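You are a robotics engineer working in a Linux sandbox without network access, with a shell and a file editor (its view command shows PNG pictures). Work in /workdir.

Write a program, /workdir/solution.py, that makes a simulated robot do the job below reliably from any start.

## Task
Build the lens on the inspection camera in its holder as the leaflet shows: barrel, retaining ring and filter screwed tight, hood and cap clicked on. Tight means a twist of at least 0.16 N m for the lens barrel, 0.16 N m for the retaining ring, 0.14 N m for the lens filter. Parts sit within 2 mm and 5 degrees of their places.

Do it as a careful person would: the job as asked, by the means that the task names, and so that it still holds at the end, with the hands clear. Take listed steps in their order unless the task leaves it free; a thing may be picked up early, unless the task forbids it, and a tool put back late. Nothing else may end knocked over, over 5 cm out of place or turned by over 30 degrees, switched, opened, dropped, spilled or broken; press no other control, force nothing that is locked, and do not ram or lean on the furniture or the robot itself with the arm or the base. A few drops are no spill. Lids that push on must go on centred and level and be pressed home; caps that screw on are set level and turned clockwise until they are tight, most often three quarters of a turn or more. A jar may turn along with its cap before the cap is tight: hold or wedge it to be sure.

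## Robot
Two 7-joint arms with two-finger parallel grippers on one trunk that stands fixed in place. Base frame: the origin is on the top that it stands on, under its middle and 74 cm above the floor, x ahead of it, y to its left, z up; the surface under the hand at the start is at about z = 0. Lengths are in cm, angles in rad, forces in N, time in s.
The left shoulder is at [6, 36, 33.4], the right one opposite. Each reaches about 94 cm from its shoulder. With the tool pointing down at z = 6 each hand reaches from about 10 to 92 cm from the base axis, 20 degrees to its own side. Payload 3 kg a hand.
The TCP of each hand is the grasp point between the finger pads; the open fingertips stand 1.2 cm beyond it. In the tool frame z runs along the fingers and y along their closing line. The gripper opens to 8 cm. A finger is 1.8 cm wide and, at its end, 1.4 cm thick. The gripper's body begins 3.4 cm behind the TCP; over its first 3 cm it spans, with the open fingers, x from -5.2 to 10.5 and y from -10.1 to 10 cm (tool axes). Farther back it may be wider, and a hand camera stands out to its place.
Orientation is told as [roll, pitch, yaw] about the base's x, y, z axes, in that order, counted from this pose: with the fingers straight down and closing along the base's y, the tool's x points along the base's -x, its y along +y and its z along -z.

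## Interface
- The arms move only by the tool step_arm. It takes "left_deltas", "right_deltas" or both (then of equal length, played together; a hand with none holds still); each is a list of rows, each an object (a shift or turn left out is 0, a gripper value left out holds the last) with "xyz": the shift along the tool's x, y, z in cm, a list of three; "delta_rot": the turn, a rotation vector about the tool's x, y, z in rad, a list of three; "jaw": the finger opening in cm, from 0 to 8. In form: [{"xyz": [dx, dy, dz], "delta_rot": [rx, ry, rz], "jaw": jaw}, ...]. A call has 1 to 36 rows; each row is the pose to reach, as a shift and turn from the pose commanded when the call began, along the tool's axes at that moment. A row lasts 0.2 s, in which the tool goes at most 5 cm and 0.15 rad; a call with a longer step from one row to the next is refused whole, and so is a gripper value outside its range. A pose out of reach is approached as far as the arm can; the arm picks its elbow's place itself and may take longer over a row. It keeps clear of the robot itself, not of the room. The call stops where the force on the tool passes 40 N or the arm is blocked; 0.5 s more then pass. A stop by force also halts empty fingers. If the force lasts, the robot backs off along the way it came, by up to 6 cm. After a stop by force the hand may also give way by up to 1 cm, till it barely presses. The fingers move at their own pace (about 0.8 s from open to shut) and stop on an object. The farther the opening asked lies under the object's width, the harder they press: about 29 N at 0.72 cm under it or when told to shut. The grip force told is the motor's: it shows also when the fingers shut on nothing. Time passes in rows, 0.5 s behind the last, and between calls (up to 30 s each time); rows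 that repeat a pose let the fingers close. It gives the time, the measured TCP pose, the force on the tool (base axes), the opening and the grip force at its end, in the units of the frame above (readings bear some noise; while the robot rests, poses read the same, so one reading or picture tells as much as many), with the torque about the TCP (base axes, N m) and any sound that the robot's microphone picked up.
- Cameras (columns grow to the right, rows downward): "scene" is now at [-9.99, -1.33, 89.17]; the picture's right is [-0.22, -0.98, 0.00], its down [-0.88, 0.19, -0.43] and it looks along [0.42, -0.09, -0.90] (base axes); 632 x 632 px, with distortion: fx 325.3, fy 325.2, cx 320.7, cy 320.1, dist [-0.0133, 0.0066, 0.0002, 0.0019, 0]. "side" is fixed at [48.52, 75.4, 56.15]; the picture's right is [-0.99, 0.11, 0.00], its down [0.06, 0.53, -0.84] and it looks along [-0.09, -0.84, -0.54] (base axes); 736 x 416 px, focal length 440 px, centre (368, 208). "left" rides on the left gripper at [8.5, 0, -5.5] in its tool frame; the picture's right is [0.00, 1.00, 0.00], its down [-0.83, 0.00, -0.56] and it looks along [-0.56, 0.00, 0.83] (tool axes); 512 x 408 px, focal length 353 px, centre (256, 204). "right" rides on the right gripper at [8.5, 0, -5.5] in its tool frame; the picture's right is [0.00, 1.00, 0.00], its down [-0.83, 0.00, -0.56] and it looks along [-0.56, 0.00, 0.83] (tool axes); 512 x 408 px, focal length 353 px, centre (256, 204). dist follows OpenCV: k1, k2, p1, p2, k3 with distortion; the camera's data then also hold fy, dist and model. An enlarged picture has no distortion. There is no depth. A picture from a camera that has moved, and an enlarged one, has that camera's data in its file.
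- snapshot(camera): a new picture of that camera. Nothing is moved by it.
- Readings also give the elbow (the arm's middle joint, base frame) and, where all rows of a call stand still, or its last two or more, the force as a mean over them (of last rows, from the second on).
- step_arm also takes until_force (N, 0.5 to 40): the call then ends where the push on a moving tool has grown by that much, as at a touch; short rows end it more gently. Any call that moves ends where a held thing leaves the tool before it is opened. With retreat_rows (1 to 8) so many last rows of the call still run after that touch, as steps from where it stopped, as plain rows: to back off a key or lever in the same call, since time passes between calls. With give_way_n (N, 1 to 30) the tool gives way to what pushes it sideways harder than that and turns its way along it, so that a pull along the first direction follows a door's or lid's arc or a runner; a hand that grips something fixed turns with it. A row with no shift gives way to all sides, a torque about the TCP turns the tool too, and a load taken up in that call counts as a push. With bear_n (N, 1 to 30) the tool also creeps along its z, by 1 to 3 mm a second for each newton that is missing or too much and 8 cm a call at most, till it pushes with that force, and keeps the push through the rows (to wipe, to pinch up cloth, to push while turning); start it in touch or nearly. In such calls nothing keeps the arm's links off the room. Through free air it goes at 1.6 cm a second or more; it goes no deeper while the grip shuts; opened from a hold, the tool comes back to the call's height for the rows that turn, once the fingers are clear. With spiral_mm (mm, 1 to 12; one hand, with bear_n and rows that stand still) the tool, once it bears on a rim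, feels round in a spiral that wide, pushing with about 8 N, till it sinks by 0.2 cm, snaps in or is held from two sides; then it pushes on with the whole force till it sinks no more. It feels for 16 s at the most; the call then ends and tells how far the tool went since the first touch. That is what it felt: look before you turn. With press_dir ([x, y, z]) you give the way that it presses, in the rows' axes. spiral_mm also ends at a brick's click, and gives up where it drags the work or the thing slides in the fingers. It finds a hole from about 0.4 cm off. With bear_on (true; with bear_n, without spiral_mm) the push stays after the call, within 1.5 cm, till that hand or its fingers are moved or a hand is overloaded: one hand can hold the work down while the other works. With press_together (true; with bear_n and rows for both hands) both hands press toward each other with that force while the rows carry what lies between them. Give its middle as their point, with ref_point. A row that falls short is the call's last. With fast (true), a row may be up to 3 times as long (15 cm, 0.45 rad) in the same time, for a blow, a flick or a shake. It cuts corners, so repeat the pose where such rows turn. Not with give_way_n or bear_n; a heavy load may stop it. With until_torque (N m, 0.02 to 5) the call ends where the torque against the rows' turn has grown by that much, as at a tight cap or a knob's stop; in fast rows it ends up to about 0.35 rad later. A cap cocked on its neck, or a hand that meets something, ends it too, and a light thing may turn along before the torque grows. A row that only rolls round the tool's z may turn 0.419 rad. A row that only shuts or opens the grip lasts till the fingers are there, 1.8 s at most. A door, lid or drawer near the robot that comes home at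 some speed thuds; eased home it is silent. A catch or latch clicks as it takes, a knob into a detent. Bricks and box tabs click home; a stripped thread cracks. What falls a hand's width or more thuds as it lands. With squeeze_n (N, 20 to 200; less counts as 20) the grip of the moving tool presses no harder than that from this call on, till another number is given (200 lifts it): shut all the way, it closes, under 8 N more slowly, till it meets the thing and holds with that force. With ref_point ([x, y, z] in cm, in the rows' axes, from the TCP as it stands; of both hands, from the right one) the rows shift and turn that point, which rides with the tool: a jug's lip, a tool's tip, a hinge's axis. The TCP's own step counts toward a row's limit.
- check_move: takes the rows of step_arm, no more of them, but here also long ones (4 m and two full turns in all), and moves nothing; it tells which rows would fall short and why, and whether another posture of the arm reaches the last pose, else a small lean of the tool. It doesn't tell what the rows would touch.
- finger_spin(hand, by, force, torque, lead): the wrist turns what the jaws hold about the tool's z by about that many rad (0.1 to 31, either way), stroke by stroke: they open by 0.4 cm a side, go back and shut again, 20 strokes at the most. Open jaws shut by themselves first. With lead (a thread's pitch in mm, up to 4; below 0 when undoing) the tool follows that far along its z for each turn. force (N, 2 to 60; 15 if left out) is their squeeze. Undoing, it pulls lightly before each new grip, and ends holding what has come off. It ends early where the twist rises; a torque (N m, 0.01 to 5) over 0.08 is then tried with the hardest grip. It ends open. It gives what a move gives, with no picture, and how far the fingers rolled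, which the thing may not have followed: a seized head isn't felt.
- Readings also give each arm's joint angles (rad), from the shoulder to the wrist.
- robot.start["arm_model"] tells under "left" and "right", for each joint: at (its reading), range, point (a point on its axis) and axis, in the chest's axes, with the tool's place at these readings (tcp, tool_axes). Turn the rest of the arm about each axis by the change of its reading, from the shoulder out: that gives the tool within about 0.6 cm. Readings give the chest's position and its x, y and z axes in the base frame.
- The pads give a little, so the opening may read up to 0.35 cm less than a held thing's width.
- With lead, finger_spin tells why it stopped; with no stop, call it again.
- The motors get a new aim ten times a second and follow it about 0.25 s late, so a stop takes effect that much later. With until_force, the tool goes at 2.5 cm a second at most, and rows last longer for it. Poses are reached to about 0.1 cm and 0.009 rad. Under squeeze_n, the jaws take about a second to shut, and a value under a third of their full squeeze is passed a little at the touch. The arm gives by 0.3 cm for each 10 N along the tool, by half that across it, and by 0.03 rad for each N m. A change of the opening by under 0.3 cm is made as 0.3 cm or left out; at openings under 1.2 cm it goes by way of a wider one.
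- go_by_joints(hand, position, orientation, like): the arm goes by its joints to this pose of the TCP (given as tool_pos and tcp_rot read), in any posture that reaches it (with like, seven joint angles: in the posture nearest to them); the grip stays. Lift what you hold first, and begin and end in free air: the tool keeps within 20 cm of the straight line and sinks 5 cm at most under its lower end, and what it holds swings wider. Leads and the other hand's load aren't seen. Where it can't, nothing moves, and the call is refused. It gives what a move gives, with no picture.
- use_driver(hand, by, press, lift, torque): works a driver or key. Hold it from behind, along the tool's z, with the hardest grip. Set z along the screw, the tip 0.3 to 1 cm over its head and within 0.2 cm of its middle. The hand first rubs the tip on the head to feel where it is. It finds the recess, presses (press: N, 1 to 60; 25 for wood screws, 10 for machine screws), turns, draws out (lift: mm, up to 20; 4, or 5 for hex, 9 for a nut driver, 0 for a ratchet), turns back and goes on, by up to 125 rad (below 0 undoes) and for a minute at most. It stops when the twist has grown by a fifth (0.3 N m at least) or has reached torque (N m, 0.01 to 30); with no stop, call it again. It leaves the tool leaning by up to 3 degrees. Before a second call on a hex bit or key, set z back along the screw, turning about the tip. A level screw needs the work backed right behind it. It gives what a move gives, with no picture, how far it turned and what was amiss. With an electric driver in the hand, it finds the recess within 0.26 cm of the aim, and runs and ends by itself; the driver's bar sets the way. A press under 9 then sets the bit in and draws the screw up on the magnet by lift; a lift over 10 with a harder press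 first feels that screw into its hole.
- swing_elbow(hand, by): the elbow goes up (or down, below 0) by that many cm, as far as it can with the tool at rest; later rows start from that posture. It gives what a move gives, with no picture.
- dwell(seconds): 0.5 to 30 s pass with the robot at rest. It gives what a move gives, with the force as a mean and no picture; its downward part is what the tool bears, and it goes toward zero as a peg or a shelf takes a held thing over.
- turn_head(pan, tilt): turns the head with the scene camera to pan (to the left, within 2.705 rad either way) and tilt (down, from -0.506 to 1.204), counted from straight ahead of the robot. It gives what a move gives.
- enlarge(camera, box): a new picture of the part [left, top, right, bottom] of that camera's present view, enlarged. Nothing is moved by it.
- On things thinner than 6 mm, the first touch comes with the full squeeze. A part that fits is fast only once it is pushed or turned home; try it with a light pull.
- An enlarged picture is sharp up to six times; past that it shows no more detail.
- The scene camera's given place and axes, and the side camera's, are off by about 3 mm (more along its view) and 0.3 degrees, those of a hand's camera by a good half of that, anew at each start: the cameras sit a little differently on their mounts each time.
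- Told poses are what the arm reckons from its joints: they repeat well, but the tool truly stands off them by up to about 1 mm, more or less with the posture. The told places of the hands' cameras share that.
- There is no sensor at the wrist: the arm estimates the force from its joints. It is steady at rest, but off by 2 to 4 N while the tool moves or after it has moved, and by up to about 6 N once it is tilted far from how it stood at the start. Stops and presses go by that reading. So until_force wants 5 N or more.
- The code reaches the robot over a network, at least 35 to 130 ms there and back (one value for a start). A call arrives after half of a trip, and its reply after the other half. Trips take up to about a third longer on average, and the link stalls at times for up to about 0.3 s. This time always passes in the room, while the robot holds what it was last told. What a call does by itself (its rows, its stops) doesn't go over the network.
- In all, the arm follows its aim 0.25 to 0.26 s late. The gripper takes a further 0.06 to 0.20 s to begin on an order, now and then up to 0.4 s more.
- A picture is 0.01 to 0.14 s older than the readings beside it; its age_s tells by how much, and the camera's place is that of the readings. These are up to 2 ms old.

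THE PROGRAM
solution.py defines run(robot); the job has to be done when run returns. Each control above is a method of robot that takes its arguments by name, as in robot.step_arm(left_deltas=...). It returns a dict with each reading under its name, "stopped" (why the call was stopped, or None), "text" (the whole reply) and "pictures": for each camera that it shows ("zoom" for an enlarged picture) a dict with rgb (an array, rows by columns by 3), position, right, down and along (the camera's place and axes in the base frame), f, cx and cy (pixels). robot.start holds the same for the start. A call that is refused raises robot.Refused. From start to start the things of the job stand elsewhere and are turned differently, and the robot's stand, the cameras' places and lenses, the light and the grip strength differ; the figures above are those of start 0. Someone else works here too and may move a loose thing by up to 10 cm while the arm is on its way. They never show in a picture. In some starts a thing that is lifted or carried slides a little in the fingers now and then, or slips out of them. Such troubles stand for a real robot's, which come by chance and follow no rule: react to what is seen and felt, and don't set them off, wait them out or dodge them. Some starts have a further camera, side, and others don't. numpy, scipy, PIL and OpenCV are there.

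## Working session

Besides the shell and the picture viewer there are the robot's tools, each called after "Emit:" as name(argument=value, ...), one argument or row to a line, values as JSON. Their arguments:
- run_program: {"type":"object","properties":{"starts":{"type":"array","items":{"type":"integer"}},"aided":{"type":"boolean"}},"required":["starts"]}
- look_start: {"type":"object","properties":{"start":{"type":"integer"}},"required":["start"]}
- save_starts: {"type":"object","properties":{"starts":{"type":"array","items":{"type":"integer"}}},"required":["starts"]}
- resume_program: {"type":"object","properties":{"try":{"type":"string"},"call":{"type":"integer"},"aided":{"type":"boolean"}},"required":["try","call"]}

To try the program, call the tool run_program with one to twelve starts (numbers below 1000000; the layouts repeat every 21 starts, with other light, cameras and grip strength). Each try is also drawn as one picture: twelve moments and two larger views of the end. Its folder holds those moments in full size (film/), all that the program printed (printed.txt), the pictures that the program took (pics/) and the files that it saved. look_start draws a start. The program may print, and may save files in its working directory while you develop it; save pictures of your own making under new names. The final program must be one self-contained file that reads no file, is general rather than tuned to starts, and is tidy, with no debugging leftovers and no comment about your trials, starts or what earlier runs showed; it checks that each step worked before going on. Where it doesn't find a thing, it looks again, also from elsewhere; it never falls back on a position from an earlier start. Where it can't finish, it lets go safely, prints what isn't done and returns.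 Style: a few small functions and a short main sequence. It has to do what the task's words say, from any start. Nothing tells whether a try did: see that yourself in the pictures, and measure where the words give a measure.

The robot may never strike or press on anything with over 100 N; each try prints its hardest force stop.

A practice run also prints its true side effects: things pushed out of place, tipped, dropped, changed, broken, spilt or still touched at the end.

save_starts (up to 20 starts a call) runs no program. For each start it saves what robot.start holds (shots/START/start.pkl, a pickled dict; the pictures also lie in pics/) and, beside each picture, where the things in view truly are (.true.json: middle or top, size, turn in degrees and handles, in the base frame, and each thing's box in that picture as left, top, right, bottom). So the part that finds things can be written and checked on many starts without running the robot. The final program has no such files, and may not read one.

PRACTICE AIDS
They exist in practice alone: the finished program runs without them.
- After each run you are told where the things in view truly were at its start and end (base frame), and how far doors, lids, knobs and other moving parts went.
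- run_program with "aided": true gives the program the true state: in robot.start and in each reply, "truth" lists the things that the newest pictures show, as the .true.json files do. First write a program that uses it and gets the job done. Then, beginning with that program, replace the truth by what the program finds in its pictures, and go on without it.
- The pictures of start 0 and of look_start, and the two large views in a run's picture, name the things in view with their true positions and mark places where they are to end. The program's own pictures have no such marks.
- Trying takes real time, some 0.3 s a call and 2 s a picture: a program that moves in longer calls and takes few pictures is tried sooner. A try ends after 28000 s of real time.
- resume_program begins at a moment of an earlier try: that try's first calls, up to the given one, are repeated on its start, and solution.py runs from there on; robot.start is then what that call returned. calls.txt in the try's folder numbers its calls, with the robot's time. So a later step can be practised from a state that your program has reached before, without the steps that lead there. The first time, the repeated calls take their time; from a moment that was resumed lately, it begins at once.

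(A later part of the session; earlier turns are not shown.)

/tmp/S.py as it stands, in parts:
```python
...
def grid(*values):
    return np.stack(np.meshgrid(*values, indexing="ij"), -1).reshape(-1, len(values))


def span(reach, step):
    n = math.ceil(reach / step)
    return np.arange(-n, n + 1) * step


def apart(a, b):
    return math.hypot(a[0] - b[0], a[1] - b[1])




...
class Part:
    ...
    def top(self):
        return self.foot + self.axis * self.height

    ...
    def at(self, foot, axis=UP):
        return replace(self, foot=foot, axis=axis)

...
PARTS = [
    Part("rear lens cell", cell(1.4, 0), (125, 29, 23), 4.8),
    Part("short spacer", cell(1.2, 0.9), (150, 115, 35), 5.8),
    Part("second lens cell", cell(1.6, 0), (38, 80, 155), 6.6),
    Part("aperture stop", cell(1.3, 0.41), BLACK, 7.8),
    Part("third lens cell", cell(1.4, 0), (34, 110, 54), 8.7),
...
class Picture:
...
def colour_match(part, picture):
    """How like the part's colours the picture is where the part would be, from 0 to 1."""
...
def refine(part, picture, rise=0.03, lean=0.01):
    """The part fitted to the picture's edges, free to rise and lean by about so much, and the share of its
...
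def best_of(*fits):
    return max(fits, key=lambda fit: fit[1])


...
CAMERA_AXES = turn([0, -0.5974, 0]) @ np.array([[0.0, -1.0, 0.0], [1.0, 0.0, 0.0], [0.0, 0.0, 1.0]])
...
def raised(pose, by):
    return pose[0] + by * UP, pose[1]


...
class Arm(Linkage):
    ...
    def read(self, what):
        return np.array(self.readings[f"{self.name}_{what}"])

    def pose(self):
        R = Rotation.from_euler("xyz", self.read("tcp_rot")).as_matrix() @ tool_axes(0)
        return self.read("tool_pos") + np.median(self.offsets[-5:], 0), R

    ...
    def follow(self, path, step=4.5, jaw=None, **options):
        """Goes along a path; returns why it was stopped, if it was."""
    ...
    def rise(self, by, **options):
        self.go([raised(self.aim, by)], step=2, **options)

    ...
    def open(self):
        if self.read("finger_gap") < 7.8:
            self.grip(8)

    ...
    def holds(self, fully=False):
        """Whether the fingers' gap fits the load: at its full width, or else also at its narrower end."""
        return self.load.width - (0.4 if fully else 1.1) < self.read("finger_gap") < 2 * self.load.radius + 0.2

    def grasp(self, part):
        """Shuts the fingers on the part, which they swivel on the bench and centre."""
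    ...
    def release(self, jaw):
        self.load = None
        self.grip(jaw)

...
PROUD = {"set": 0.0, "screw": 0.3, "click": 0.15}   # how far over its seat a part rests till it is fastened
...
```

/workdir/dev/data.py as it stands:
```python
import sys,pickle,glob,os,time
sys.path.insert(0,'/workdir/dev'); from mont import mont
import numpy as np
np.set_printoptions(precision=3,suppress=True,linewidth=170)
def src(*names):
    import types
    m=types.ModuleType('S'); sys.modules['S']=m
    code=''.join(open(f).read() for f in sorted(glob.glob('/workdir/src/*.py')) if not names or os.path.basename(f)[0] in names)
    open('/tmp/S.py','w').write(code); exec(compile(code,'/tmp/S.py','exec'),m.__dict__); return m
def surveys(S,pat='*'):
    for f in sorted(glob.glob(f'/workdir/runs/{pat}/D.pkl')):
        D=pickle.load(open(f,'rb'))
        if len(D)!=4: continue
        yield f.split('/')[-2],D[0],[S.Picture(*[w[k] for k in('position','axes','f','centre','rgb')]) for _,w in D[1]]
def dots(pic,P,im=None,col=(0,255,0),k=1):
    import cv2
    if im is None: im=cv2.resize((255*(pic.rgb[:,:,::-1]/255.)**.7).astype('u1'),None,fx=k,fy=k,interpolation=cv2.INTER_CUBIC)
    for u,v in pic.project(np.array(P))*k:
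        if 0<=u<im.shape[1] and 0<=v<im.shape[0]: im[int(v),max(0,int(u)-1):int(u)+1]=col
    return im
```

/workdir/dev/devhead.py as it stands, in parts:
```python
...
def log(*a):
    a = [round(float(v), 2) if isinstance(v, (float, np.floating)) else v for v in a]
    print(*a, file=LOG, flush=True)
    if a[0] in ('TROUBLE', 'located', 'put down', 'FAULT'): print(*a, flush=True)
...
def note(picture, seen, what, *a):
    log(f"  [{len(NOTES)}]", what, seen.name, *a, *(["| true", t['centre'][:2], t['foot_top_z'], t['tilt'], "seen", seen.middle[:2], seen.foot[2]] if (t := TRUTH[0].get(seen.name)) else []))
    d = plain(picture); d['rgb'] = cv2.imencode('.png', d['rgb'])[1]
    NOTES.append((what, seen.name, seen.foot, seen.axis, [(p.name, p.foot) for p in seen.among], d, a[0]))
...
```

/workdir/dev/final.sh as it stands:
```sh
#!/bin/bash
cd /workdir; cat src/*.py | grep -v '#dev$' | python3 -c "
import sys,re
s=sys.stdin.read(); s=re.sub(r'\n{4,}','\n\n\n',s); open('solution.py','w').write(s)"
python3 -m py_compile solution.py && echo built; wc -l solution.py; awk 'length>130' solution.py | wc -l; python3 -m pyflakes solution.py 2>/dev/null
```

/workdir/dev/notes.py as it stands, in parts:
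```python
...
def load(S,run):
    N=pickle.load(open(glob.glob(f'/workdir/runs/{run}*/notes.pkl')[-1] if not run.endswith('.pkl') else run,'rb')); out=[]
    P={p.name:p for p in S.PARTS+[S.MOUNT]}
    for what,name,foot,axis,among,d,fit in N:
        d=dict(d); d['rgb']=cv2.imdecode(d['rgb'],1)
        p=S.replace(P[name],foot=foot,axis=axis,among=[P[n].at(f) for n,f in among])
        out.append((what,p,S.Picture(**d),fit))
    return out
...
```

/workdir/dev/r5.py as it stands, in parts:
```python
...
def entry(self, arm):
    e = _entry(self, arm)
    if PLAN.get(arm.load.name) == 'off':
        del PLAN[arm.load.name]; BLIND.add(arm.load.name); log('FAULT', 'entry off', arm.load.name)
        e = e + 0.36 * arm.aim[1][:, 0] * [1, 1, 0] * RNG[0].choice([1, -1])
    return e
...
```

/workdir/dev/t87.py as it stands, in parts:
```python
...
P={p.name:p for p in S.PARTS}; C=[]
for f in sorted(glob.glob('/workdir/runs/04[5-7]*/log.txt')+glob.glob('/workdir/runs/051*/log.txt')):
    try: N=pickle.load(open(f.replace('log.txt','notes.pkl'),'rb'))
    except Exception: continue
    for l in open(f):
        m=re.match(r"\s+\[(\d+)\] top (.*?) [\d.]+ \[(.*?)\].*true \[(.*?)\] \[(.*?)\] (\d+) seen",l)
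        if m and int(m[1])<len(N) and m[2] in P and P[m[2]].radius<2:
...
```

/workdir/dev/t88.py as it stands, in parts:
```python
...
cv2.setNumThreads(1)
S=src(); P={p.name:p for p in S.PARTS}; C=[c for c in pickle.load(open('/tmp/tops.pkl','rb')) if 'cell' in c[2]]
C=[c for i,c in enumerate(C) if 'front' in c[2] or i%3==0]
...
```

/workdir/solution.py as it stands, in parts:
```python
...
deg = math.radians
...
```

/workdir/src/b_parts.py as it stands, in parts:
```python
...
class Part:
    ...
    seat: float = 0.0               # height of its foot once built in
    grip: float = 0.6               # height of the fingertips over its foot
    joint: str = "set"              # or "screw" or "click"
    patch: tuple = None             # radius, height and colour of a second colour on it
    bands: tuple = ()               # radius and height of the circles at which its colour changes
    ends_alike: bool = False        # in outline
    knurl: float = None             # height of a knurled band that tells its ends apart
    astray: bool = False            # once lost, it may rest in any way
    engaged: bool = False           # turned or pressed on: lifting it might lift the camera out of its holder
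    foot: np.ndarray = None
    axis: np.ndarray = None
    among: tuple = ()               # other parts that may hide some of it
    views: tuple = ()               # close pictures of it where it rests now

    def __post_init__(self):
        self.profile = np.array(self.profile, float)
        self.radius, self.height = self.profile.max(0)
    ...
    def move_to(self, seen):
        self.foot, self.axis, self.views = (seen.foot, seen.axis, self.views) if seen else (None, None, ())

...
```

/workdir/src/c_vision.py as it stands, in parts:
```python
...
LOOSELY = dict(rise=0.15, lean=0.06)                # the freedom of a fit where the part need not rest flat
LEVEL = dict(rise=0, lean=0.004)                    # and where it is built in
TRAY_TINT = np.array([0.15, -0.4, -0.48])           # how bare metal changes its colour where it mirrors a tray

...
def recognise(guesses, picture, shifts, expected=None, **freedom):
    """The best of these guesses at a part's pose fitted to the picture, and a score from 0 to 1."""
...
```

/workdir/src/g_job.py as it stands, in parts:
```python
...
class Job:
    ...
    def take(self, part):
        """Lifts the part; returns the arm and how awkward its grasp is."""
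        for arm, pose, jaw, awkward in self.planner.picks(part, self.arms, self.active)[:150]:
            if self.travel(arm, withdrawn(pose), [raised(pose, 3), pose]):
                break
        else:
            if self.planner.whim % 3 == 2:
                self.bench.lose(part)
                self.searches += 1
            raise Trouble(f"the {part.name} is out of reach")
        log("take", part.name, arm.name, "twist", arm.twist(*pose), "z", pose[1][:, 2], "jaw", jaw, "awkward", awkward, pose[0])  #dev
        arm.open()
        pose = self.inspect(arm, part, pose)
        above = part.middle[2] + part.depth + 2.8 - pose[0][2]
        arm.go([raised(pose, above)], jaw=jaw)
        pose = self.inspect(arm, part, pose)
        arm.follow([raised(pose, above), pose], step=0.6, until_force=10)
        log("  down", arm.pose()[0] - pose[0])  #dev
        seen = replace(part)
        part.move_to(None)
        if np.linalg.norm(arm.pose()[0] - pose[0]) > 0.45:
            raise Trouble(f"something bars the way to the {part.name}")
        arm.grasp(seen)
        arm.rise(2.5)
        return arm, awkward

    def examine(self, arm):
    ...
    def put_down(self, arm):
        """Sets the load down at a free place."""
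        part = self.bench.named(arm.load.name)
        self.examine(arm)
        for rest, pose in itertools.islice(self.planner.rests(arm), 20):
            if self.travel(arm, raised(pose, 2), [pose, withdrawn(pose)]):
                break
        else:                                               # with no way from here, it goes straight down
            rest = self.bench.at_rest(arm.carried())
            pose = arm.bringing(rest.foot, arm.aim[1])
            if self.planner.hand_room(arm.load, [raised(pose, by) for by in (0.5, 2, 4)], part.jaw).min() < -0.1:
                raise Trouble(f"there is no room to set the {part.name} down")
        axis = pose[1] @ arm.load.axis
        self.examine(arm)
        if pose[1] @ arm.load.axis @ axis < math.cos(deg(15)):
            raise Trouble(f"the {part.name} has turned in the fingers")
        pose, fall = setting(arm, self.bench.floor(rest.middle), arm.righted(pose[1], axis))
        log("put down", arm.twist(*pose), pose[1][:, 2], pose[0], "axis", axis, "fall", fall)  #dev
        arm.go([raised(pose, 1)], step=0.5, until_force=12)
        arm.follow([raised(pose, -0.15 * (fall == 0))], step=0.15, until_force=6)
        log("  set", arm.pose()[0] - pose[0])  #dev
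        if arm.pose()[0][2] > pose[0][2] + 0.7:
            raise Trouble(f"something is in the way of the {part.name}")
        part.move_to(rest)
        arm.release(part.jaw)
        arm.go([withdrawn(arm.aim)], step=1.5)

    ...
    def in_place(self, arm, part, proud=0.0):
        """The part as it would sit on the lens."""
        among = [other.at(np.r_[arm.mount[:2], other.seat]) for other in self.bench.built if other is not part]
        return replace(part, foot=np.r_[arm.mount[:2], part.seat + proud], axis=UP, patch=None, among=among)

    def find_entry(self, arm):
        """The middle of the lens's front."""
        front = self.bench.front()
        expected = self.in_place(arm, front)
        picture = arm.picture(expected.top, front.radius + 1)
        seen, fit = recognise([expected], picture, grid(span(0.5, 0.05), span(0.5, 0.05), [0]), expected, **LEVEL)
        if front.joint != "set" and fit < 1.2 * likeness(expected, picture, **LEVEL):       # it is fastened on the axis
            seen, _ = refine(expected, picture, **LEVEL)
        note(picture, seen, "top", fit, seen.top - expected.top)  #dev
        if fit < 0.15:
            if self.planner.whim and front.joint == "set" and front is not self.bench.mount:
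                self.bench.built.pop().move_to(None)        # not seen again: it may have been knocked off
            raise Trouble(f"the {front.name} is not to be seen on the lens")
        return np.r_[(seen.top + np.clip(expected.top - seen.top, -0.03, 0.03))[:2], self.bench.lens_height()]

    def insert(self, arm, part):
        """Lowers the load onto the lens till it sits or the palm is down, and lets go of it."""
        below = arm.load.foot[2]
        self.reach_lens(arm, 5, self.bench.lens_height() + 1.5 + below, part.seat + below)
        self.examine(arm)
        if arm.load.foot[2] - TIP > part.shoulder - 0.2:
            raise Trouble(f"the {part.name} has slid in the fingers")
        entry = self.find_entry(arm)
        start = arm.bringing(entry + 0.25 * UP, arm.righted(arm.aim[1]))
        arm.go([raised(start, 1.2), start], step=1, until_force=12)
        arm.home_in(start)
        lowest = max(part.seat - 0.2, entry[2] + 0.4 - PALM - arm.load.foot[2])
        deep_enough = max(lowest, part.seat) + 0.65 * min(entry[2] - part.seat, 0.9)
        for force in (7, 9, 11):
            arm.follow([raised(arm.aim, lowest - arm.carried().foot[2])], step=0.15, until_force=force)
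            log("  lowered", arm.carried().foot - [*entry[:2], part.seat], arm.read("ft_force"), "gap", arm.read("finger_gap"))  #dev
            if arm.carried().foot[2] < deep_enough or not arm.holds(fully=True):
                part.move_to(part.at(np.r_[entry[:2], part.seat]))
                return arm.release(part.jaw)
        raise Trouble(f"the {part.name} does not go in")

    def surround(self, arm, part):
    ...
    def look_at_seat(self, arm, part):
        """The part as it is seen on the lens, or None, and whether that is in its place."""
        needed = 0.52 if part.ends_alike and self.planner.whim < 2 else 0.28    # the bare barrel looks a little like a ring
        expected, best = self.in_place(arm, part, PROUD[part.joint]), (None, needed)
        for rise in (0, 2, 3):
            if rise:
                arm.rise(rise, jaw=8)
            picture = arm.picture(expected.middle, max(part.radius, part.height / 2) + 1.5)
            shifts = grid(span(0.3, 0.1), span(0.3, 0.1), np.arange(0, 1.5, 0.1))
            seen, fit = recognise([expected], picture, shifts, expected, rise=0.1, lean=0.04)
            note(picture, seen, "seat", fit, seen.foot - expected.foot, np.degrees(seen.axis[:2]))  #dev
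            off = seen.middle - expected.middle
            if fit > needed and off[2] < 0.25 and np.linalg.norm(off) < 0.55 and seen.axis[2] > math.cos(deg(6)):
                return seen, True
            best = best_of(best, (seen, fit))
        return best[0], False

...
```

```bash
cd /workdir/dev; cat > t89.py <<'E'
from data import *
import cv2,collections
from multiprocessing import Pool
cv2.setNumThreads(1)
S=src(); P={p.name:p for p in S.PARTS}; C=[c for c in pickle.load(open('/tmp/tops.pkl','rb')) if 'front' in c[2]]
G=S.grid(S.span(.5,.1),S.span(.5,.1),[0])
def one(c):
    run,i,name,foot,axis,true,fit,d=c; d=dict(d); d['rgb']=cv2.imdecode(d['rgb'],1); pic=S.Picture(**d); out=[run,i]
    for fr in (S.LEVEL,dict(rise=.05,lean=.02),S.LOOSELY):
        e=P[name].at(np.r_[axis,P[name].seat])
        F=[S.refine(e.at(e.foot+g),pic,**fr) for g in G]
        T=[(q,f) for q,f in F if S.apart(q.top,true)<.19]; q,f=S.best_of(*T)
        out+=[f'| true {f:.2f} basin {sum(g>f-.08 for _,g in T):2d} false {max([f2 for q2,f2 in F if S.apart(q2.top,true)>.24]+[0]):.2f} d {q.top[0]-true[0]:.2f} {q.top[1]-true[1]:.2f} {q.top[2]-e.top[2]:.2f} lean {np.degrees(np.arccos(q.axis[2])):.1f}']
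    return out
with Pool(2) as pool:
    for r in pool.imap(one,C): print(*r,flush=True)
E
time python3 t89.py
```

```text
045_start33 79 | true 0.78 basin  5 false 0.39 d -0.01 -0.02 -0.00 lean 0.1 | true 0.80 basin  7 false 0.39 d -0.01 -0.01 -0.03 lean 0.7 | true 0.79 basin  5 false 0.51 d -0.01 -0.01 -0.04 lean 0.9
045_start34 62 | true 0.82 basin  6 false 0.48 d 0.02 0.15 -0.00 lean 0.0 | true 0.89 basin  6 false 0.43 d 0.02 0.14 -0.05 lean 0.5 | true 0.89 basin  3 false 0.50 d 0.02 0.13 -0.06 lean 0.6
045_start36 72 | true 0.79 basin  5 false 0.47 d -0.02 0.05 -0.00 lean 0.0 | true 0.92 basin  5 false 0.46 d -0.01 0.05 -0.06 lean 0.3 | true 0.92 basin  5 false 0.51 d -0.00 0.05 -0.07 lean 0.3
046_start35 59 | true 0.72 basin  5 false 0.37 d 0.00 -0.01 -0.00 lean 0.0 | true 0.76 basin  5 false 0.39 d 0.00 -0.01 -0.03 lean 0.8 | true 0.72 basin  5 false 0.42 d -0.00 -0.00 -0.06 lean 1.2
046_start37 62 | true 0.73 basin  6 false 0.41 d -0.05 -0.12 -0.00 lean 0.0 | true 0.75 basin  6 false 0.41 d -0.05 -0.11 -0.02 lean 0.7 | true 0.72 basin  6 false 0.43 d -0.05 -0.10 -0.05 lean 1.1
046_start38 60 | true 0.67 basin  5 false 0.41 d 0.09 0.05 -0.00 lean 0.0 | true 0.72 basin  5 false 0.46 d 0.10 0.06 -0.06 lean 0.8 | true 0.84 basin  3 false 0.51 d 0.10 0.08 -0.16 lean 0.9
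046_start39 70 | true 0.73 basin  6 false 0.43 d -0.01 -0.09 -0.00 lean 0.1 | true 0.78 basin  6 false 0.48 d -0.00 -0.07 -0.06 lean 0.5 | true 0.83 basin  3 false 0.53 d 0.00 -0.07 -0.08 lean 0.6
046_start40 62 | true 0.76 basin  6 false 0.39 d 0.05 -0.01 -0.00 lean 0.1 | true 0.81 basin  6 false 0.39 d 0.05 -0.01 -0.03 lean 0.8 | true 0.80 basin  6 false 0.46 d 0.05 -0.00 -0.06 lean 0.9
046_start41 65 | true 0.80 basin  5 false 0.44 d -0.04 0.01 -0.00 lean 0.1 | true 0.81 basin  5 false 0.44 d -0.04 0.02 -0.02 lean 0.4 | true 0.81 basin  4 false 0.46 d -0.04 0.02 -0.02 lean 0.5
047_start43 60 | true 0.75 basin  5 false 0.46 d 0.00 0.02 -0.00 lean 0.0 | true 0.78 basin  5 false 0.45 d 0.00 0.03 -0.04 lean 0.4 | true 0.74 basin  5 false 0.50 d 0.00 0.04 -0.07 lean 0.3
047_start48 73 | true 0.61 basin  2 false 0.43 d -0.04 -0.03 -0.00 lean 0.0 | true 0.72 basin  2 false 0.45 d -0.04 -0.01 -0.05 lean 0.7 | true 0.74 basin  2 false 0.47 d -0.04 -0.00 -0.07 lean 0.8
047_start52 70 | true 0.82 basin  8 false 0.44 d -0.01 0.08 -0.00 lean 0.1 | true 0.85 basin  8 false 0.44 d -0.01 0.08 -0.05 lean 0.2 | true 0.85 basin  4 false 0.47 d -0.01 0.09 -0.05 lean 0.4
047_start55 64 | true 0.71 basin  5 false 0.42 d 0.06 0.04 -0.00 lean 0.0 | true 0.84 basin  5 false 0.43 d 0.06 0.03 -0.05 lean 0.6 | true 0.82 basin  5 false 0.46 d 0.06 0.03 -0.06 lean 0.9
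047_start58 72 | true 0.70 basin  4 false 0.41 d 0.03 0.01 -0.00 lean 0.0 | true 0.81 basin  4 false 0.43 d 0.03 0.03 -0.06 lean 0.6 | true 0.81 basin  3 false 0.44 d 0.03 0.03 -0.07 lean 0.7
047_start61 72 | true 0.75 basin  7 false 0.44 d 0.03 -0.00 -0.00 lean 0.1 | true 0.78 basin  6 false 0.44 d 0.03 0.01 -0.02 lean 1.2 | true 0.81 basin  5 false 0.47 d 0.03 0.02 -0.09 lean 0.3
051_start62 82 | true 0.56 basin  3 false 0.42 d -0.02 0.07 -0.00 lean 0.1 | true 0.73 basin  2 false 0.42 d -0.03 0.10 -0.09 lean 0.5 | true 0.76 basin  2 false 0.45 d -0.03 0.10 -0.12 lean 0.4
051_start62 88 | true 0.70 basin  4 false 0.44 d -0.01 0.02 -0.00 lean 0.1 | true 0.75 basin  4 false 0.45 d -0.01 0.03 -0.02 lean 1.1 | true 0.72 basin  4 false 0.47 d 0.00 0.04 -0.11 lean 0.2
051_start62 94 | true 0.63 basin  3 false 0.46 d 0.08 0.12 -0.00 lean 0.0 | true 0.80 basin  4 false 0.46 d 0.07 0.12 -0.06 lean 0.5 | true 0.78 basin  4 false 0.51 d 0.07 0.13 -0.09 lean 0.6
051_start63 67 | true 0.63 basin  1 false 0.49 d -0.11 0.02 -0.00 lean 0.0 | true 0.77 basin  3 false 0.48 d -0.11 0.04 -0.10 lean 0.5 | true 0.86 basin  1 false 0.49 d -0.10 0.05 -0.16 lean 0.6
051_start66 64 | true 0.78 basin  4 false 0.43 d 0.03 0.08 -0.00 lean 0.1 | true 0.80 basin  5 false 0.44 d 0.03 0.07 -0.03 lean 0.5 | true 0.78 basin  3 false 0.50 d 0.03 0.07 -0.05 lean 0.7
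051_start79 77 | true 0.70 basin  4 false 0.44 d -0.03 0.03 -0.00 lean 0.1 | true 0.83 basin  3 false 0.45 d -0.03 0.04 -0.07 lean 0.6 | true 0.78 basin  3 false 0.50 d -0.03 0.04 -0.10 lean 0.9
real	0m30.911s
user	0m59.838s
sys	0m0.107s
```

```bash
cd /workdir/dev; cat > t90.py <<'E'
from data import *
import re,cv2,collections
from multiprocessing import Pool
cv2.setNumThreads(1)
S=src(); num=lambda s:np.array([float(v) for v in s.replace(',',' ').split()])
P={p.name:p for p in S.PARTS}; C=[]
for f in sorted(glob.glob('/workdir/runs/04[6-7]*/log.txt')+glob.glob('/workdir/runs/051*/log.txt')):
    try: N=pickle.load(open(f.replace('log.txt','notes.pkl'),'rb'))
    except Exception: continue
    for l in open(f):
        m=re.match(r"\s+\[(\d+)\] top (.*?) [\d.]+ \[(.*?)\].*true \[(.*?)\] \[(.*?)\] (\d+) seen",l)
        if m and int(m[1])<len(N) and m[2] in P and abs(num(m[5])[0]-P[m[2]].seat)<.2:
            what,name,foot,axis,among,d,fit=N[int(m[1])]
            C.append((f.split('/')[-2],int(m[1]),name,foot,foot[:2]-num(m[3])[:2],num(m[4]),fit,d,among))
C=[c for i,c in enumerate(C) if P[c[2]].radius>2 or i%2]
G=S.grid(S.span(.4,.08),S.span(.4,.08),[0])
def one(c):
    run,i,name,foot,axis,true,fit,d,among=c; d=dict(d); d['rgb']=cv2.imdecode(d['rgb'],1); pic=S.Picture(**d); out=[]
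    e=S.replace(P[name],foot=np.r_[axis,P[name].seat],axis=S.UP,patch=None,among=[P[n].at(np.r_[axis,P[n].seat]) for n,_ in among])
    for fr in (S.LEVEL,dict(rise=.05,lean=.01)):
        F=[S.refine(e.at(e.foot+g),pic,**fr) for g in G]; q,f=S.best_of(*F)
        t=max([f2 for q2,f2 in F if S.apart(q2.top,true)<.19]+[.01])
        out+=[S.apart(q.top,true),f*S.colour_match(q,pic),max([f2 for q2,f2 in F if S.apart(q2.top,true)>.24]+[0])/t,S.apart(q.top,foot)]
    return out+[np.linalg.norm(foot[:2]-true)]
t0=time.time()
with Pool(2) as pool: R=np.array(pool.map(one,C))
print(len(C),(time.time()-t0)*2/len(C)/2,'s each')
for name in P:
    v=R[[c[2]==name for c in C]]
    if len(v): print(f'{name:17s}{len(v):3d} old err {np.quantile(v[:,8],[.5,1])}',*[f'| err {np.quantile(v[:,k],[.5,1])} fit {v[:,k+1].min():.2f} f/t {np.quantile(v[:,k+2],[.5,.9,1])} moved {np.quantile(v[:,k+3],[.5,1])}' for k in (0,4)])
for c,r in zip(C,R):
    if r[4]>.19 or r[6]>.9: print(c[:3],r)
E
time python3 t90.py
```

```text
130 2.609920774973356 s each
rear lens cell     5 old err [0.091 0.11 ] | err [0.09  0.109] fit 0.69 f/t [0.456 0.505 0.517] moved [0.001 0.002] | err [0.09  0.103] fit 0.82 f/t [0.429 0.462 0.464] moved [0.011 0.016]
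short spacer      11 old err [0.058 0.094] | err [0.062 0.089] fit 0.59 f/t [0.627 0.677 0.715] moved [0.004 0.014] | err [0.061 0.089] fit 0.61 f/t [0.611 0.664 0.72 ] moved [0.007 0.017]
second lens cell   5 old err [0.093 0.128] | err [0.091 0.126] fit 0.70 f/t [0.51  0.554 0.565] moved [0.002 0.008] | err [0.083 0.117] fit 0.73 f/t [0.512 0.565 0.592] moved [0.01  0.026]
aperture stop     11 old err [0.074 0.106] | err [0.08  0.109] fit 0.64 f/t [0.569 0.636 0.688] moved [0.006 0.014] | err [0.066 0.11 ] fit 0.73 f/t [0.548 0.616 0.628] moved [0.011 0.023]
third lens cell    5 old err [0.103 0.122] | err [0.101 0.121] fit 0.62 f/t [0.608 0.635 0.643] moved [0.003 0.003] | err [0.088 0.118] fit 0.79 f/t [0.49  0.549 0.577] moved [0.019 0.02 ]
long spacer       11 old err [0.069 0.128] | err [0.07  0.128] fit 0.68 f/t [0.568 0.62  0.632] moved [0.002 0.004] | err [0.065 0.133] fit 0.70 f/t [0.562 0.602 0.607] moved [0.006 0.013]
front lens cell    6 old err [0.082 0.32 ] | err [0.07  0.143] fit 0.57 f/t [0.644 0.71  0.712] moved [0.001 0.38 ] | err [0.076 0.143] fit 0.71 f/t [0.548 0.603 0.63 ] moved [0.013 0.416]
lens barrel       45 old err [0.059 0.152] | err [0.064 0.107] fit 0.43 f/t [0.638 0.821 0.873] moved [0.032 0.076] | err [0.071 0.112] fit 0.57 f/t [0.613 0.699 0.735] moved [0.051 0.089]
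retaining ring    11 old err [0.076 0.129] | err [0.071 0.116] fit 0.50 f/t [0.643 0.723 0.724] moved [0.013 0.046] | err [0.073 0.118] fit 0.49 f/t [0.649 0.739 0.742] moved [0.012 0.067]
lens filter       10 old err [0.065 0.11 ] | err [0.066 0.112] fit 0.57 f/t [0.584 0.658 0.693] moved [0.004 0.007] | err [0.064 0.119] fit 0.65 f/t [0.558 0.58  0.624] moved [0.009 0.026]
lens hood         10 old err [0.074 0.112] | err [0.069 0.106] fit 0.53 f/t [0.563 0.632 0.682] moved [0.005 0.02 ] | err [0.077 0.105] fit 0.61 f/t [0.546 0.561 0.567] moved [0.008 0.035]
real	5m39.754s
user	10m59.951s
sys	0m0.263s
```

```bash
cd /workdir/dev; cat > t91.py <<'E'
exec(open('t90.py').read().split("C=[c for i,c")[0])
D=collections.defaultdict(list)
for run,i,name,foot,axis,true,fit,d,among in C:
    if P[name].radius<2: continue
    d=dict(d); d['rgb']=cv2.imdecode(d['rgb'],1); pic=S.Picture(**d); R=d['axes']@S.CAMERA_AXES.T
    e=S.replace(P[name],foot=foot,axis=S.UP,patch=None,among=[P[n].at(np.r_[axis,P[n].seat]) for n,_ in among]); row=[*(R.T@np.r_[foot[:2]-true,0])[:2]]
    for fr in (S.LEVEL,dict(rise=.05,lean=.01),dict(rise=.05,lean=.004)):
        q,f=S.best_of(*[S.refine(e.at(e.foot+g),pic,**fr) for g in S.grid(S.span(.05,.05),S.span(.05,.05),[0])])
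        row+=[*(R.T@np.r_[q.top[:2]-true,0])[:2],q.top[2]-e.top[2]]
    D[name].append(row)
for k,v in D.items(): print(k,len(v),'\n mean',np.mean(v,0),'\n sd  ',np.std(v,0))
E
time python3 t91.py
```

```text
lens barrel 45 
 mean [ 0.017  0.012 -0.004  0.023 -0.    -0.026  0.02  -0.038 -0.026  0.019 -0.041] 
 sd   [0.053 0.044 0.046 0.041 0.    0.049 0.038 0.033 0.048 0.039 0.037]
retaining ring 11 
 mean [ 0.006  0.02  -0.002  0.021 -0.     0.004  0.022  0.003  0.004  0.023  0.003] 
 sd   [0.064 0.036 0.063 0.035 0.    0.064 0.041 0.047 0.063 0.04  0.045]
lens filter 10 
 mean [-0.004  0.004 -0.004  0.004 -0.    -0.013  0.003 -0.043 -0.013  0.002 -0.047] 
 sd   [0.057 0.036 0.058 0.037 0.    0.059 0.034 0.02  0.059 0.034 0.021]
lens hood 10 
 mean [-0.012  0.025 -0.013  0.023 -0.    -0.014  0.022 -0.001 -0.013  0.023 -0.001] 
 sd   [0.048 0.045 0.05  0.046 0.    0.052 0.045 0.021 0.051 0.046 0.022]
real	0m53.196s
user	0m53.043s
sys	0m0.244s
```

```bash
cd /workdir; python3 - <<'E'
s=open('src/g_job.py').read()
old=s[s.index("        seen, fit = recognise([expected], picture, grid(span(0.5, 0.05)"):s.index("        note(picture, seen, \"top\"")]
new='''        guesses = [expected.at(expected.foot + shift) for shift in grid(span(0.45, 0.075), span(0.45, 0.075), [0])]
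        seen, fit = best_of(*(refine(guess, picture, rise=0.05) for guess in guesses))
        fit *= colour_match(seen, picture)
'''
s=s.replace(old,new)
s=s.replace('''        arm.follow([raised(pose, -0.15 * (fall == 0))], step=0.15, until_force=6)
''','''        for force in (6, 10):                               # far out, the arm's own start may feel like a touch
            if arm.pose()[0][2] > pose[0][2] + 0.35:
                arm.follow([raised(pose, -0.15 * (fall == 0))], step=0.15, until_force=force)
''')
s=s.replace('''                part.move_to(part.at(np.r_[entry[:2], part.seat]))
                return arm.release(part.jaw)
''','''                part.move_to(part.at(np.r_[entry[:2], part.seat]))
                part.lowered = arm.holds(fully=True)
                return arm.release(part.jaw)
''')
s=s.replace('''        needed = 0.52 if part.ends_alike and self.planner.whim < 2 else 0.28    # the bare barrel looks a little like a ring
''','''        likely = part.lowered and self.planner.whim >= 2    # it went onto the lens, and a search has not found it elsewhere
        needed = 0.52 if part.ends_alike and not likely else 0.28               # the bare barrel looks a little like a ring
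''')
s=s.replace('''        arm.grasp(seen)
        arm.rise(2.5)
''','''        arm.grasp(seen)
        part.lowered = False
        arm.rise(2.5)
''')
open('src/g_job.py','w').write(s)
s=open('src/c_vision.py').read()
s=s.replace('''LEVEL = dict(rise=0, lean=0.004)                    # and where it is built in
''','')
open('src/c_vision.py','w').write(s)
s=open('src/b_parts.py').read()
s=s.replace('''    engaged: bool = False ''','''    lowered: bool = False           # it was last let go of on the lens
    engaged: bool = False ''')
open('src/b_parts.py','w').write(s)
E
grep -h "seat \(iris\|scale\|focus\) ring" runs/04[3-8]*/log.txt runs/051_start6*/log.txt | awk '{print $3,$5}' | sort | awk '{a[$1]=a[$1]" "$2} END{for(k in a) print k,a[k]}'; for r in 62 63 66; do echo; echo == $r; grep -B3 "lies otherwise\|not where it was" runs/051_start$r/log.txt | cut -c1-220; done
```

```text
scale  0.65 0.66 0.67 0.67 0.68 0.7 0.71 0.72 0.73 0.73 0.73 0.74 0.77 0.77 0.78 0.79 0.79 0.85
focus  0.58 0.59 0.59 0.61 0.63 0.67 0.7 0.71 0.71 0.73 0.78 0.78 0.79 0.79 0.79 0.81 0.81 0.82
iris  0.57 0.58 0.6 0.61 0.65 0.65 0.65 0.65 0.66 0.66 0.66 0.68 0.68 0.72 0.73 0.74 0.79 0.8

== 62
  set [ 0.    0.01 -0.22]
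take second lens cell left twist -0.13 z [ 0.  0. -1.] jaw 4.8 awkward 0.0 [44.  20.   1.8]
  [36] inspect second lens cell 0.69 [0.03 0.01 1.6 ] [-0. -0. -1.] | true [44.0, 20.0] [0.0, 1.6] 180 seen [44.03 20.01] 1.6
TROUBLE 484 Trouble('the second lens cell lies otherwise than it seemed')
--
located 42 [] [('aperture stop', array([25.95, 16.07,  1.45]), array([-0., -0., -1.]), np.float64(0.43)), ('dust cap', array([31.28,  5.39,  1.45]), array([0., 0., 1.]), np.float64(0.73))]
take aperture stop left twist 0.08 z [-0.6   0.51 -0.62] jaw 4.8 awkward 2.0 [26.33 15.75  2.5 ]
  [52] inspect aperture stop 0.61 [ 0.04 -0.03 -1.3 ] [0. 0. 1.] | true [25.9, 16.0] [0.8, 2.1] 0 seen [25.99 16.05] 0.8
TROUBLE 719 Trouble('the aperture stop lies otherwise than it seemed')
--
  set [0.05 0.01 0.05]
take dust cap left twist 0.03 z [ 0.  0. -1.] jaw 6.78 awkward 0.0 [28.   8.   2.7]
  [157] inspect dust cap 0.42 [-0.    0.16  1.3 ] [-0. -0. -1.] | true [27.9, 8.2] [0.8, 2.1] 180 seen [28.    8.16] 2.1
TROUBLE 1963 Trouble('the dust cap lies otherwise than it seemed')
--
  set [ 0.06 -0.    0.03]
take dust cap right twist -0.16 z [ 0.13  0.48 -0.87] jaw 6.78 awkward 2.08 [28.01 14.05  3.49]
  [162] inspect dust cap 0.29 [0.65 0.86 0.08] [-0.49  0.7  -0.52] | true [28.6, 17.7] [0.8, 2.1] 0 seen [28.5  15.94] 3.57
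TROUBLE 2000 Trouble('the dust cap lies otherwise than it seemed')
--
  refused [27.03 17.91 17.18] [ 1.3   0.44  0.    1.86 -0.37  1.16 -0.68]
take dust cap right twist -1.02 z [ 0.25 -0.35 -0.9 ] jaw 6.78 awkward 3.08 [28.52 15.91  3.26]
  [163] inspect dust cap 0.65 [-0.19  2.13 -2.77] [0. 0. 1.] | true [28.6, 17.7] [0.8, 2.1] 0 seen [28.62 17.61] 0.8
TROUBLE 2013 Trouble('the dust cap lies otherwise than it seemed')

== 63
located 42 [] [('second lens cell', array([ 30.05, -18.01,   1.66]), array([-0.07, -0.49,  0.87]), np.float64(0.63))]
take second lens cell left twist -0.43 z [ 0.07  0.49 -0.87] jaw 4.8 awkward 1.0 [ 29.98 -18.51   2.52]
  [24] inspect second lens cell 0.6 [ 0.25 -0.71 -0.12] [-0.21  0.19  0.96] | true [30.1, -18.0] [0.3, 2.8] 12 seen [ 30.19 -18.18] 0.84
TROUBLE 404 Trouble('the second lens cell lies otherwise than it seemed')
take second lens cell left twist 2.9 z [ 0.  0. -1.] jaw 4.8 awkward 4.5 [ 30.19 -18.18   2.95]
  [25] inspect second lens cell 0.71 [-0.28  0.51 -0.03] [ 0.03 -0.26  0.97] | true [30.1, -18.0] [0.3, 2.8] 12 seen [ 30.1  -18.03] 0.81
TROUBLE 412 Trouble('the second lens cell lies otherwise than it seemed')
--
take long spacer left twist -0.77 z [ 0.  0. -1.] jaw 4.8 awkward 0.0 [13.6   6.04  1.8 ]
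  [45] inspect long spacer 0.76 [0.04 0.06 0.  ] [0. 0. 1.] | true [13.6, 6.1] [0.0, 1.8] 0 seen [13.64  6.1 ] 0.0
  [46] inspect long spacer 0.07 [-0.   -0.02  0.  ] [0. 0. 1.] | true [16.8, 14.1] [0.0, 1.8] 0 seen [13.63  6.08] 0.0
TROUBLE 537 Trouble('the long spacer is not where it was')

== 66
```

```bash
cd /workdir/dev; cat > t92.py <<'E'
# score of a part that is NOT on the lens, from the pictures of the part before it
from data import *
import re,cv2,collections
from multiprocessing import Pool
cv2.setNumThreads(1)
S=src(); names=[p.name for p in S.PARTS]; C=[]
for f in sorted(glob.glob('/workdir/runs/04[7]*/log.txt')+glob.glob('/workdir/runs/051_start6*/log.txt')):
    N=pickle.load(open(f.replace('log.txt','notes.pkl'),'rb')); last={}
    for what,name,foot,axis,among,d,fit in N:
        if what=='seat' and fit>.3: last[name]=foot,d
    C+=[(names.index(k)+1,*v) for k,v in last.items() if k!='dust cap']
def one(c):
    k,foot,d=c; d=dict(d); d['rgb']=cv2.imdecode(d['rgb'],1); pic=S.Picture(**d); p=S.PARTS[k]
    e=S.replace(p,foot=np.r_[foot[:2],p.seat+S.PROUD[p.joint]],axis=S.UP,patch=None,among=[q.at(np.r_[foot[:2],q.seat]) for q in S.PARTS[:k]])
    try: seen,fit=S.recognise([e],pic,S.grid(S.span(.3,.1),S.span(.3,.1),np.arange(0,1.5,.1)),e,rise=.1,lean=.04)
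    except ValueError: return 0,0
    off=seen.middle-e.middle
    return fit,off[2]<.25 and np.linalg.norm(off)<.55 and seen.axis[2]>np.cos(np.radians(6))
with Pool(2) as pool: R=pool.map(one,C)
for k in range(1,15): print(f'{names[k]:17s}',*[f'{r[0]:.2f}'+'*'*int(r[1]) for c,r in zip(C,R) if c[0]==k])
E
time python3 t92.py; grep -h "\] seat " ../runs/04[3-8]*/log.txt ../runs/051_start6*/log.txt | sed -E 's/.*seat ([a-z ]+) ([0-9.]+) .*/\1|\2/' | sort -t'|' -k1,1 -k2,2n | awk -F'|' '{if(n[$1]++<6) a[$1]=a[$1]" "$2} END{for(k in a) print k,":",a[k]}'
```

```text
short spacer      0.05* 0.05* 0.04* 0.04* 0.03* 0.04* 0.00* 0.04 0.05*
second lens cell  0.00* 0.00* 0.00* 0.00* 0.00* 0.00* 0.00* 0.00* 0.00*
aperture stop     0.00* 0.05* 0.00* 0.00* 0.00* 0.00* 0.00* 0.00* 0.00*
third lens cell   0.00* 0.00* 0.00* 0.00* 0.00* 0.00* 0.00* 0.00* 0.00*
long spacer       0.00* 0.00* 0.10* 0.05 0.30* 0.29* 0.13* 0.05* 0.29*
front lens cell   0.06* 0.07* 0.20 0.05 0.06* 0.04* 0.04* 0.00* 0.04*
lens barrel       0.08* 0.17* 0.02* 0.06* 0.04* 0.00* 0.03* 0.05* 0.05*
iris ring         0.43* 0.43* 0.40* 0.54* 0.49* 0.40* 0.34* 0.48* 0.37*
scale ring        0.00* 0.00* 0.13* 0.01* 0.06
focus ring        0.24* 0.28* 0.31* 0.27* 0.21*
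retaining ring    0.13* 0.18* 0.12* 0.15* 0.00*
lens filter       0.08* 0.00* 0.16 0.01* 0.16*
lens hood         0.05* 0.00* 0.00* 0.00*
dust cap          0.00* 0.00* 0.00*
third lens cell :  0.63 0.65 0.65 0.68 0.69 0.69
short spacer :  0.52 0.54 0.55 0.58 0.58 0.58
second lens cell :  0.69 0.73 0.73 0.74 0.74 0.75
dust cap :  0.34 0.79 0.81 0.82 0.83 0.83
lens hood :  0.66 0.67 0.69 0.73 0.73 0.74
lens barrel :  0.0 0.0 0.02 0.02 0.03 0.04
retaining ring :  0.37 0.53 0.53 0.55 0.57 0.58
rear lens cell :  0.75 0.78 0.78 0.79 0.79 0.79
focus ring :  0.58 0.59 0.59 0.61 0.63 0.67
aperture stop :  0.61 0.64 0.64 0.65 0.65 0.66
scale ring :  0.65 0.66 0.67 0.67 0.68 0.7
long spacer :  0.53 0.56 0.59 0.62 0.62 0.62
iris ring :  0.57 0.58 0.6 0.61 0.65 0.65
lens filter :  0.31 0.64 0.64 0.64 0.65 0.65
front lens cell :  0.71 0.73 0.73 0.74 0.74 0.76
real	0m3.705s
user	0m6.853s
sys	0m0.129s
```

```bash
cd /workdir; python3 - <<'E'
s=open('src/g_job.py').read()
old=s[s.index("        likely = part.lowered and"):s.index("        for rise in (0, 2, 3):")]
new='''        likely = part.lowered and (self.planner.whim >= 2 or not part.ends_alike)   # the bare barrel looks a little like a ring
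        expected, best = self.in_place(arm, part, PROUD[part.joint]), (None, 0.52 if part.ends_alike else 0.33)
'''
s=s.replace(old,new)
s=s.replace('''            if fit > needed and off[2] < 0.25 and np.linalg.norm(off) < 0.55 and seen.axis[2] > math.cos(deg(6)):
                return seen, True
''','''            home = off[2] < 0.25 and np.linalg.norm(off) < 0.55 and seen.axis[2] > math.cos(deg(6))
            if home and fit > (0.28 if likely else 0.52):
                return seen, True
''')
open('src/g_job.py','w').write(s)
E
diff old/src_v11/g_job.py src/g_job.py; dev/final.sh; grep -n "log(\|note(" solution.py; cd dev; (time python3 off.py 20) 2>&1 | cut -c1-250
```

```text
189a190
>         part.lowered = False
231c232,234
<         arm.follow([raised(pose, -0.15 * (fall == 0))], step=0.15, until_force=6)
---
>         for force in (6, 10):                               # far out, the arm's own start may feel like a touch
>             if arm.pose()[0][2] > pose[0][2] + 0.35:
>                 arm.follow([raised(pose, -0.15 * (fall == 0))], step=0.15, until_force=force)
262c265
<         among = [other for other in self.bench.built if other is not part]
---
>         among = [other.at(np.r_[arm.mount[:2], other.seat]) for other in self.bench.built if other is not part]
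270c273,275
<         seen, fit = recognise([expected], picture, grid(span(0.5, 0.05), span(0.5, 0.05), [0]), expected, rise=0, lean=0.004)
---
>         guesses = [expected.at(expected.foot + shift) for shift in grid(span(0.45, 0.075), span(0.45, 0.075), [0])]
>         seen, fit = best_of(*(refine(guess, picture, rise=0.05) for guess in guesses))
>         fit *= colour_match(seen, picture)
295a301
>                 part.lowered = arm.holds(fully=True)
308,309c314,315
<         needed = 0.52 if part.ends_alike and self.planner.whim < 2 else 0.28    # the bare barrel looks a little like a ring
<         expected, best = self.in_place(arm, part, PROUD[part.joint]), (None, needed)
---
>         likely = part.lowered and (self.planner.whim >= 2 or not part.ends_alike)   # the bare barrel looks a little like a ring
>         expected, best = self.in_place(arm, part, PROUD[part.joint]), (None, 0.52 if part.ends_alike else 0.33)
318c324,325
<             if fit > needed and off[2] < 0.25 and np.linalg.norm(off) < 0.55 and seen.axis[2] > math.cos(deg(6)):
---
>             home = off[2] < 0.25 and np.linalg.norm(off) < 0.55 and seen.axis[2] > math.cos(deg(6))
>             if home and fit > (0.28 if likely else 0.52):
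337c344
<                 part.engaged = " off" not in (arm.spin(by=-13, lead=-PITCH)["stopped"] or "")
---
>                 part.engaged = "come off" not in (arm.spin(by=-13, lead=-PITCH)["stopped"] or "")
356,357c363,365
<         """Takes hold of a part that sits badly on the lens, if it is there at all."""
<         if seen:
---
>         """Takes hold of a part that sits badly on the lens. Where that is firm, it feels for one that it has not seen."""
>         worth_a_try = seen or self.bench.front().joint != "set"
>         if worth_a_try:
361,362c369,373
<         if seen:
<             arm.grasp(seen)
---
>         if worth_a_try:
>             with suppress(Trouble):
>                 arm.grasp(seen or self.in_place(arm, part))
>             if not seen and not (arm.load and arm.holds(fully=True)):
>                 arm.release(part.jaw)
367c378
<         if part.foot is None:
---
>         if part.foot is None and self.planner.whim % 4 < 3:
built
1616 solution.py
0
225:        return cv2.GaussianBlur(np.log(self.rgb.astype(np.float32) + 25), (0, 0), 0.7)
354:            shades = np.log(np.clip(gain * (colour + change), 0, 255) + 25)
20 ok calls 315 sim 485 cpu 77 mount [25.871 -7.709] extra takes [('short spacer', 4.7), ('second lens cell', 4.7), ('lens barrel', 2.4), ('iris ring', 3.3)] set()

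real	1m17.497s
user	1m16.110s
sys	0m1.572s
```

```bash
cd /workdir; cp solution.py old/final_v3.py; cp -r src old/src_v13; md5sum solution.py
```

```text
c59a4d25c42897b8b0e6100949c10830  solution.py
```

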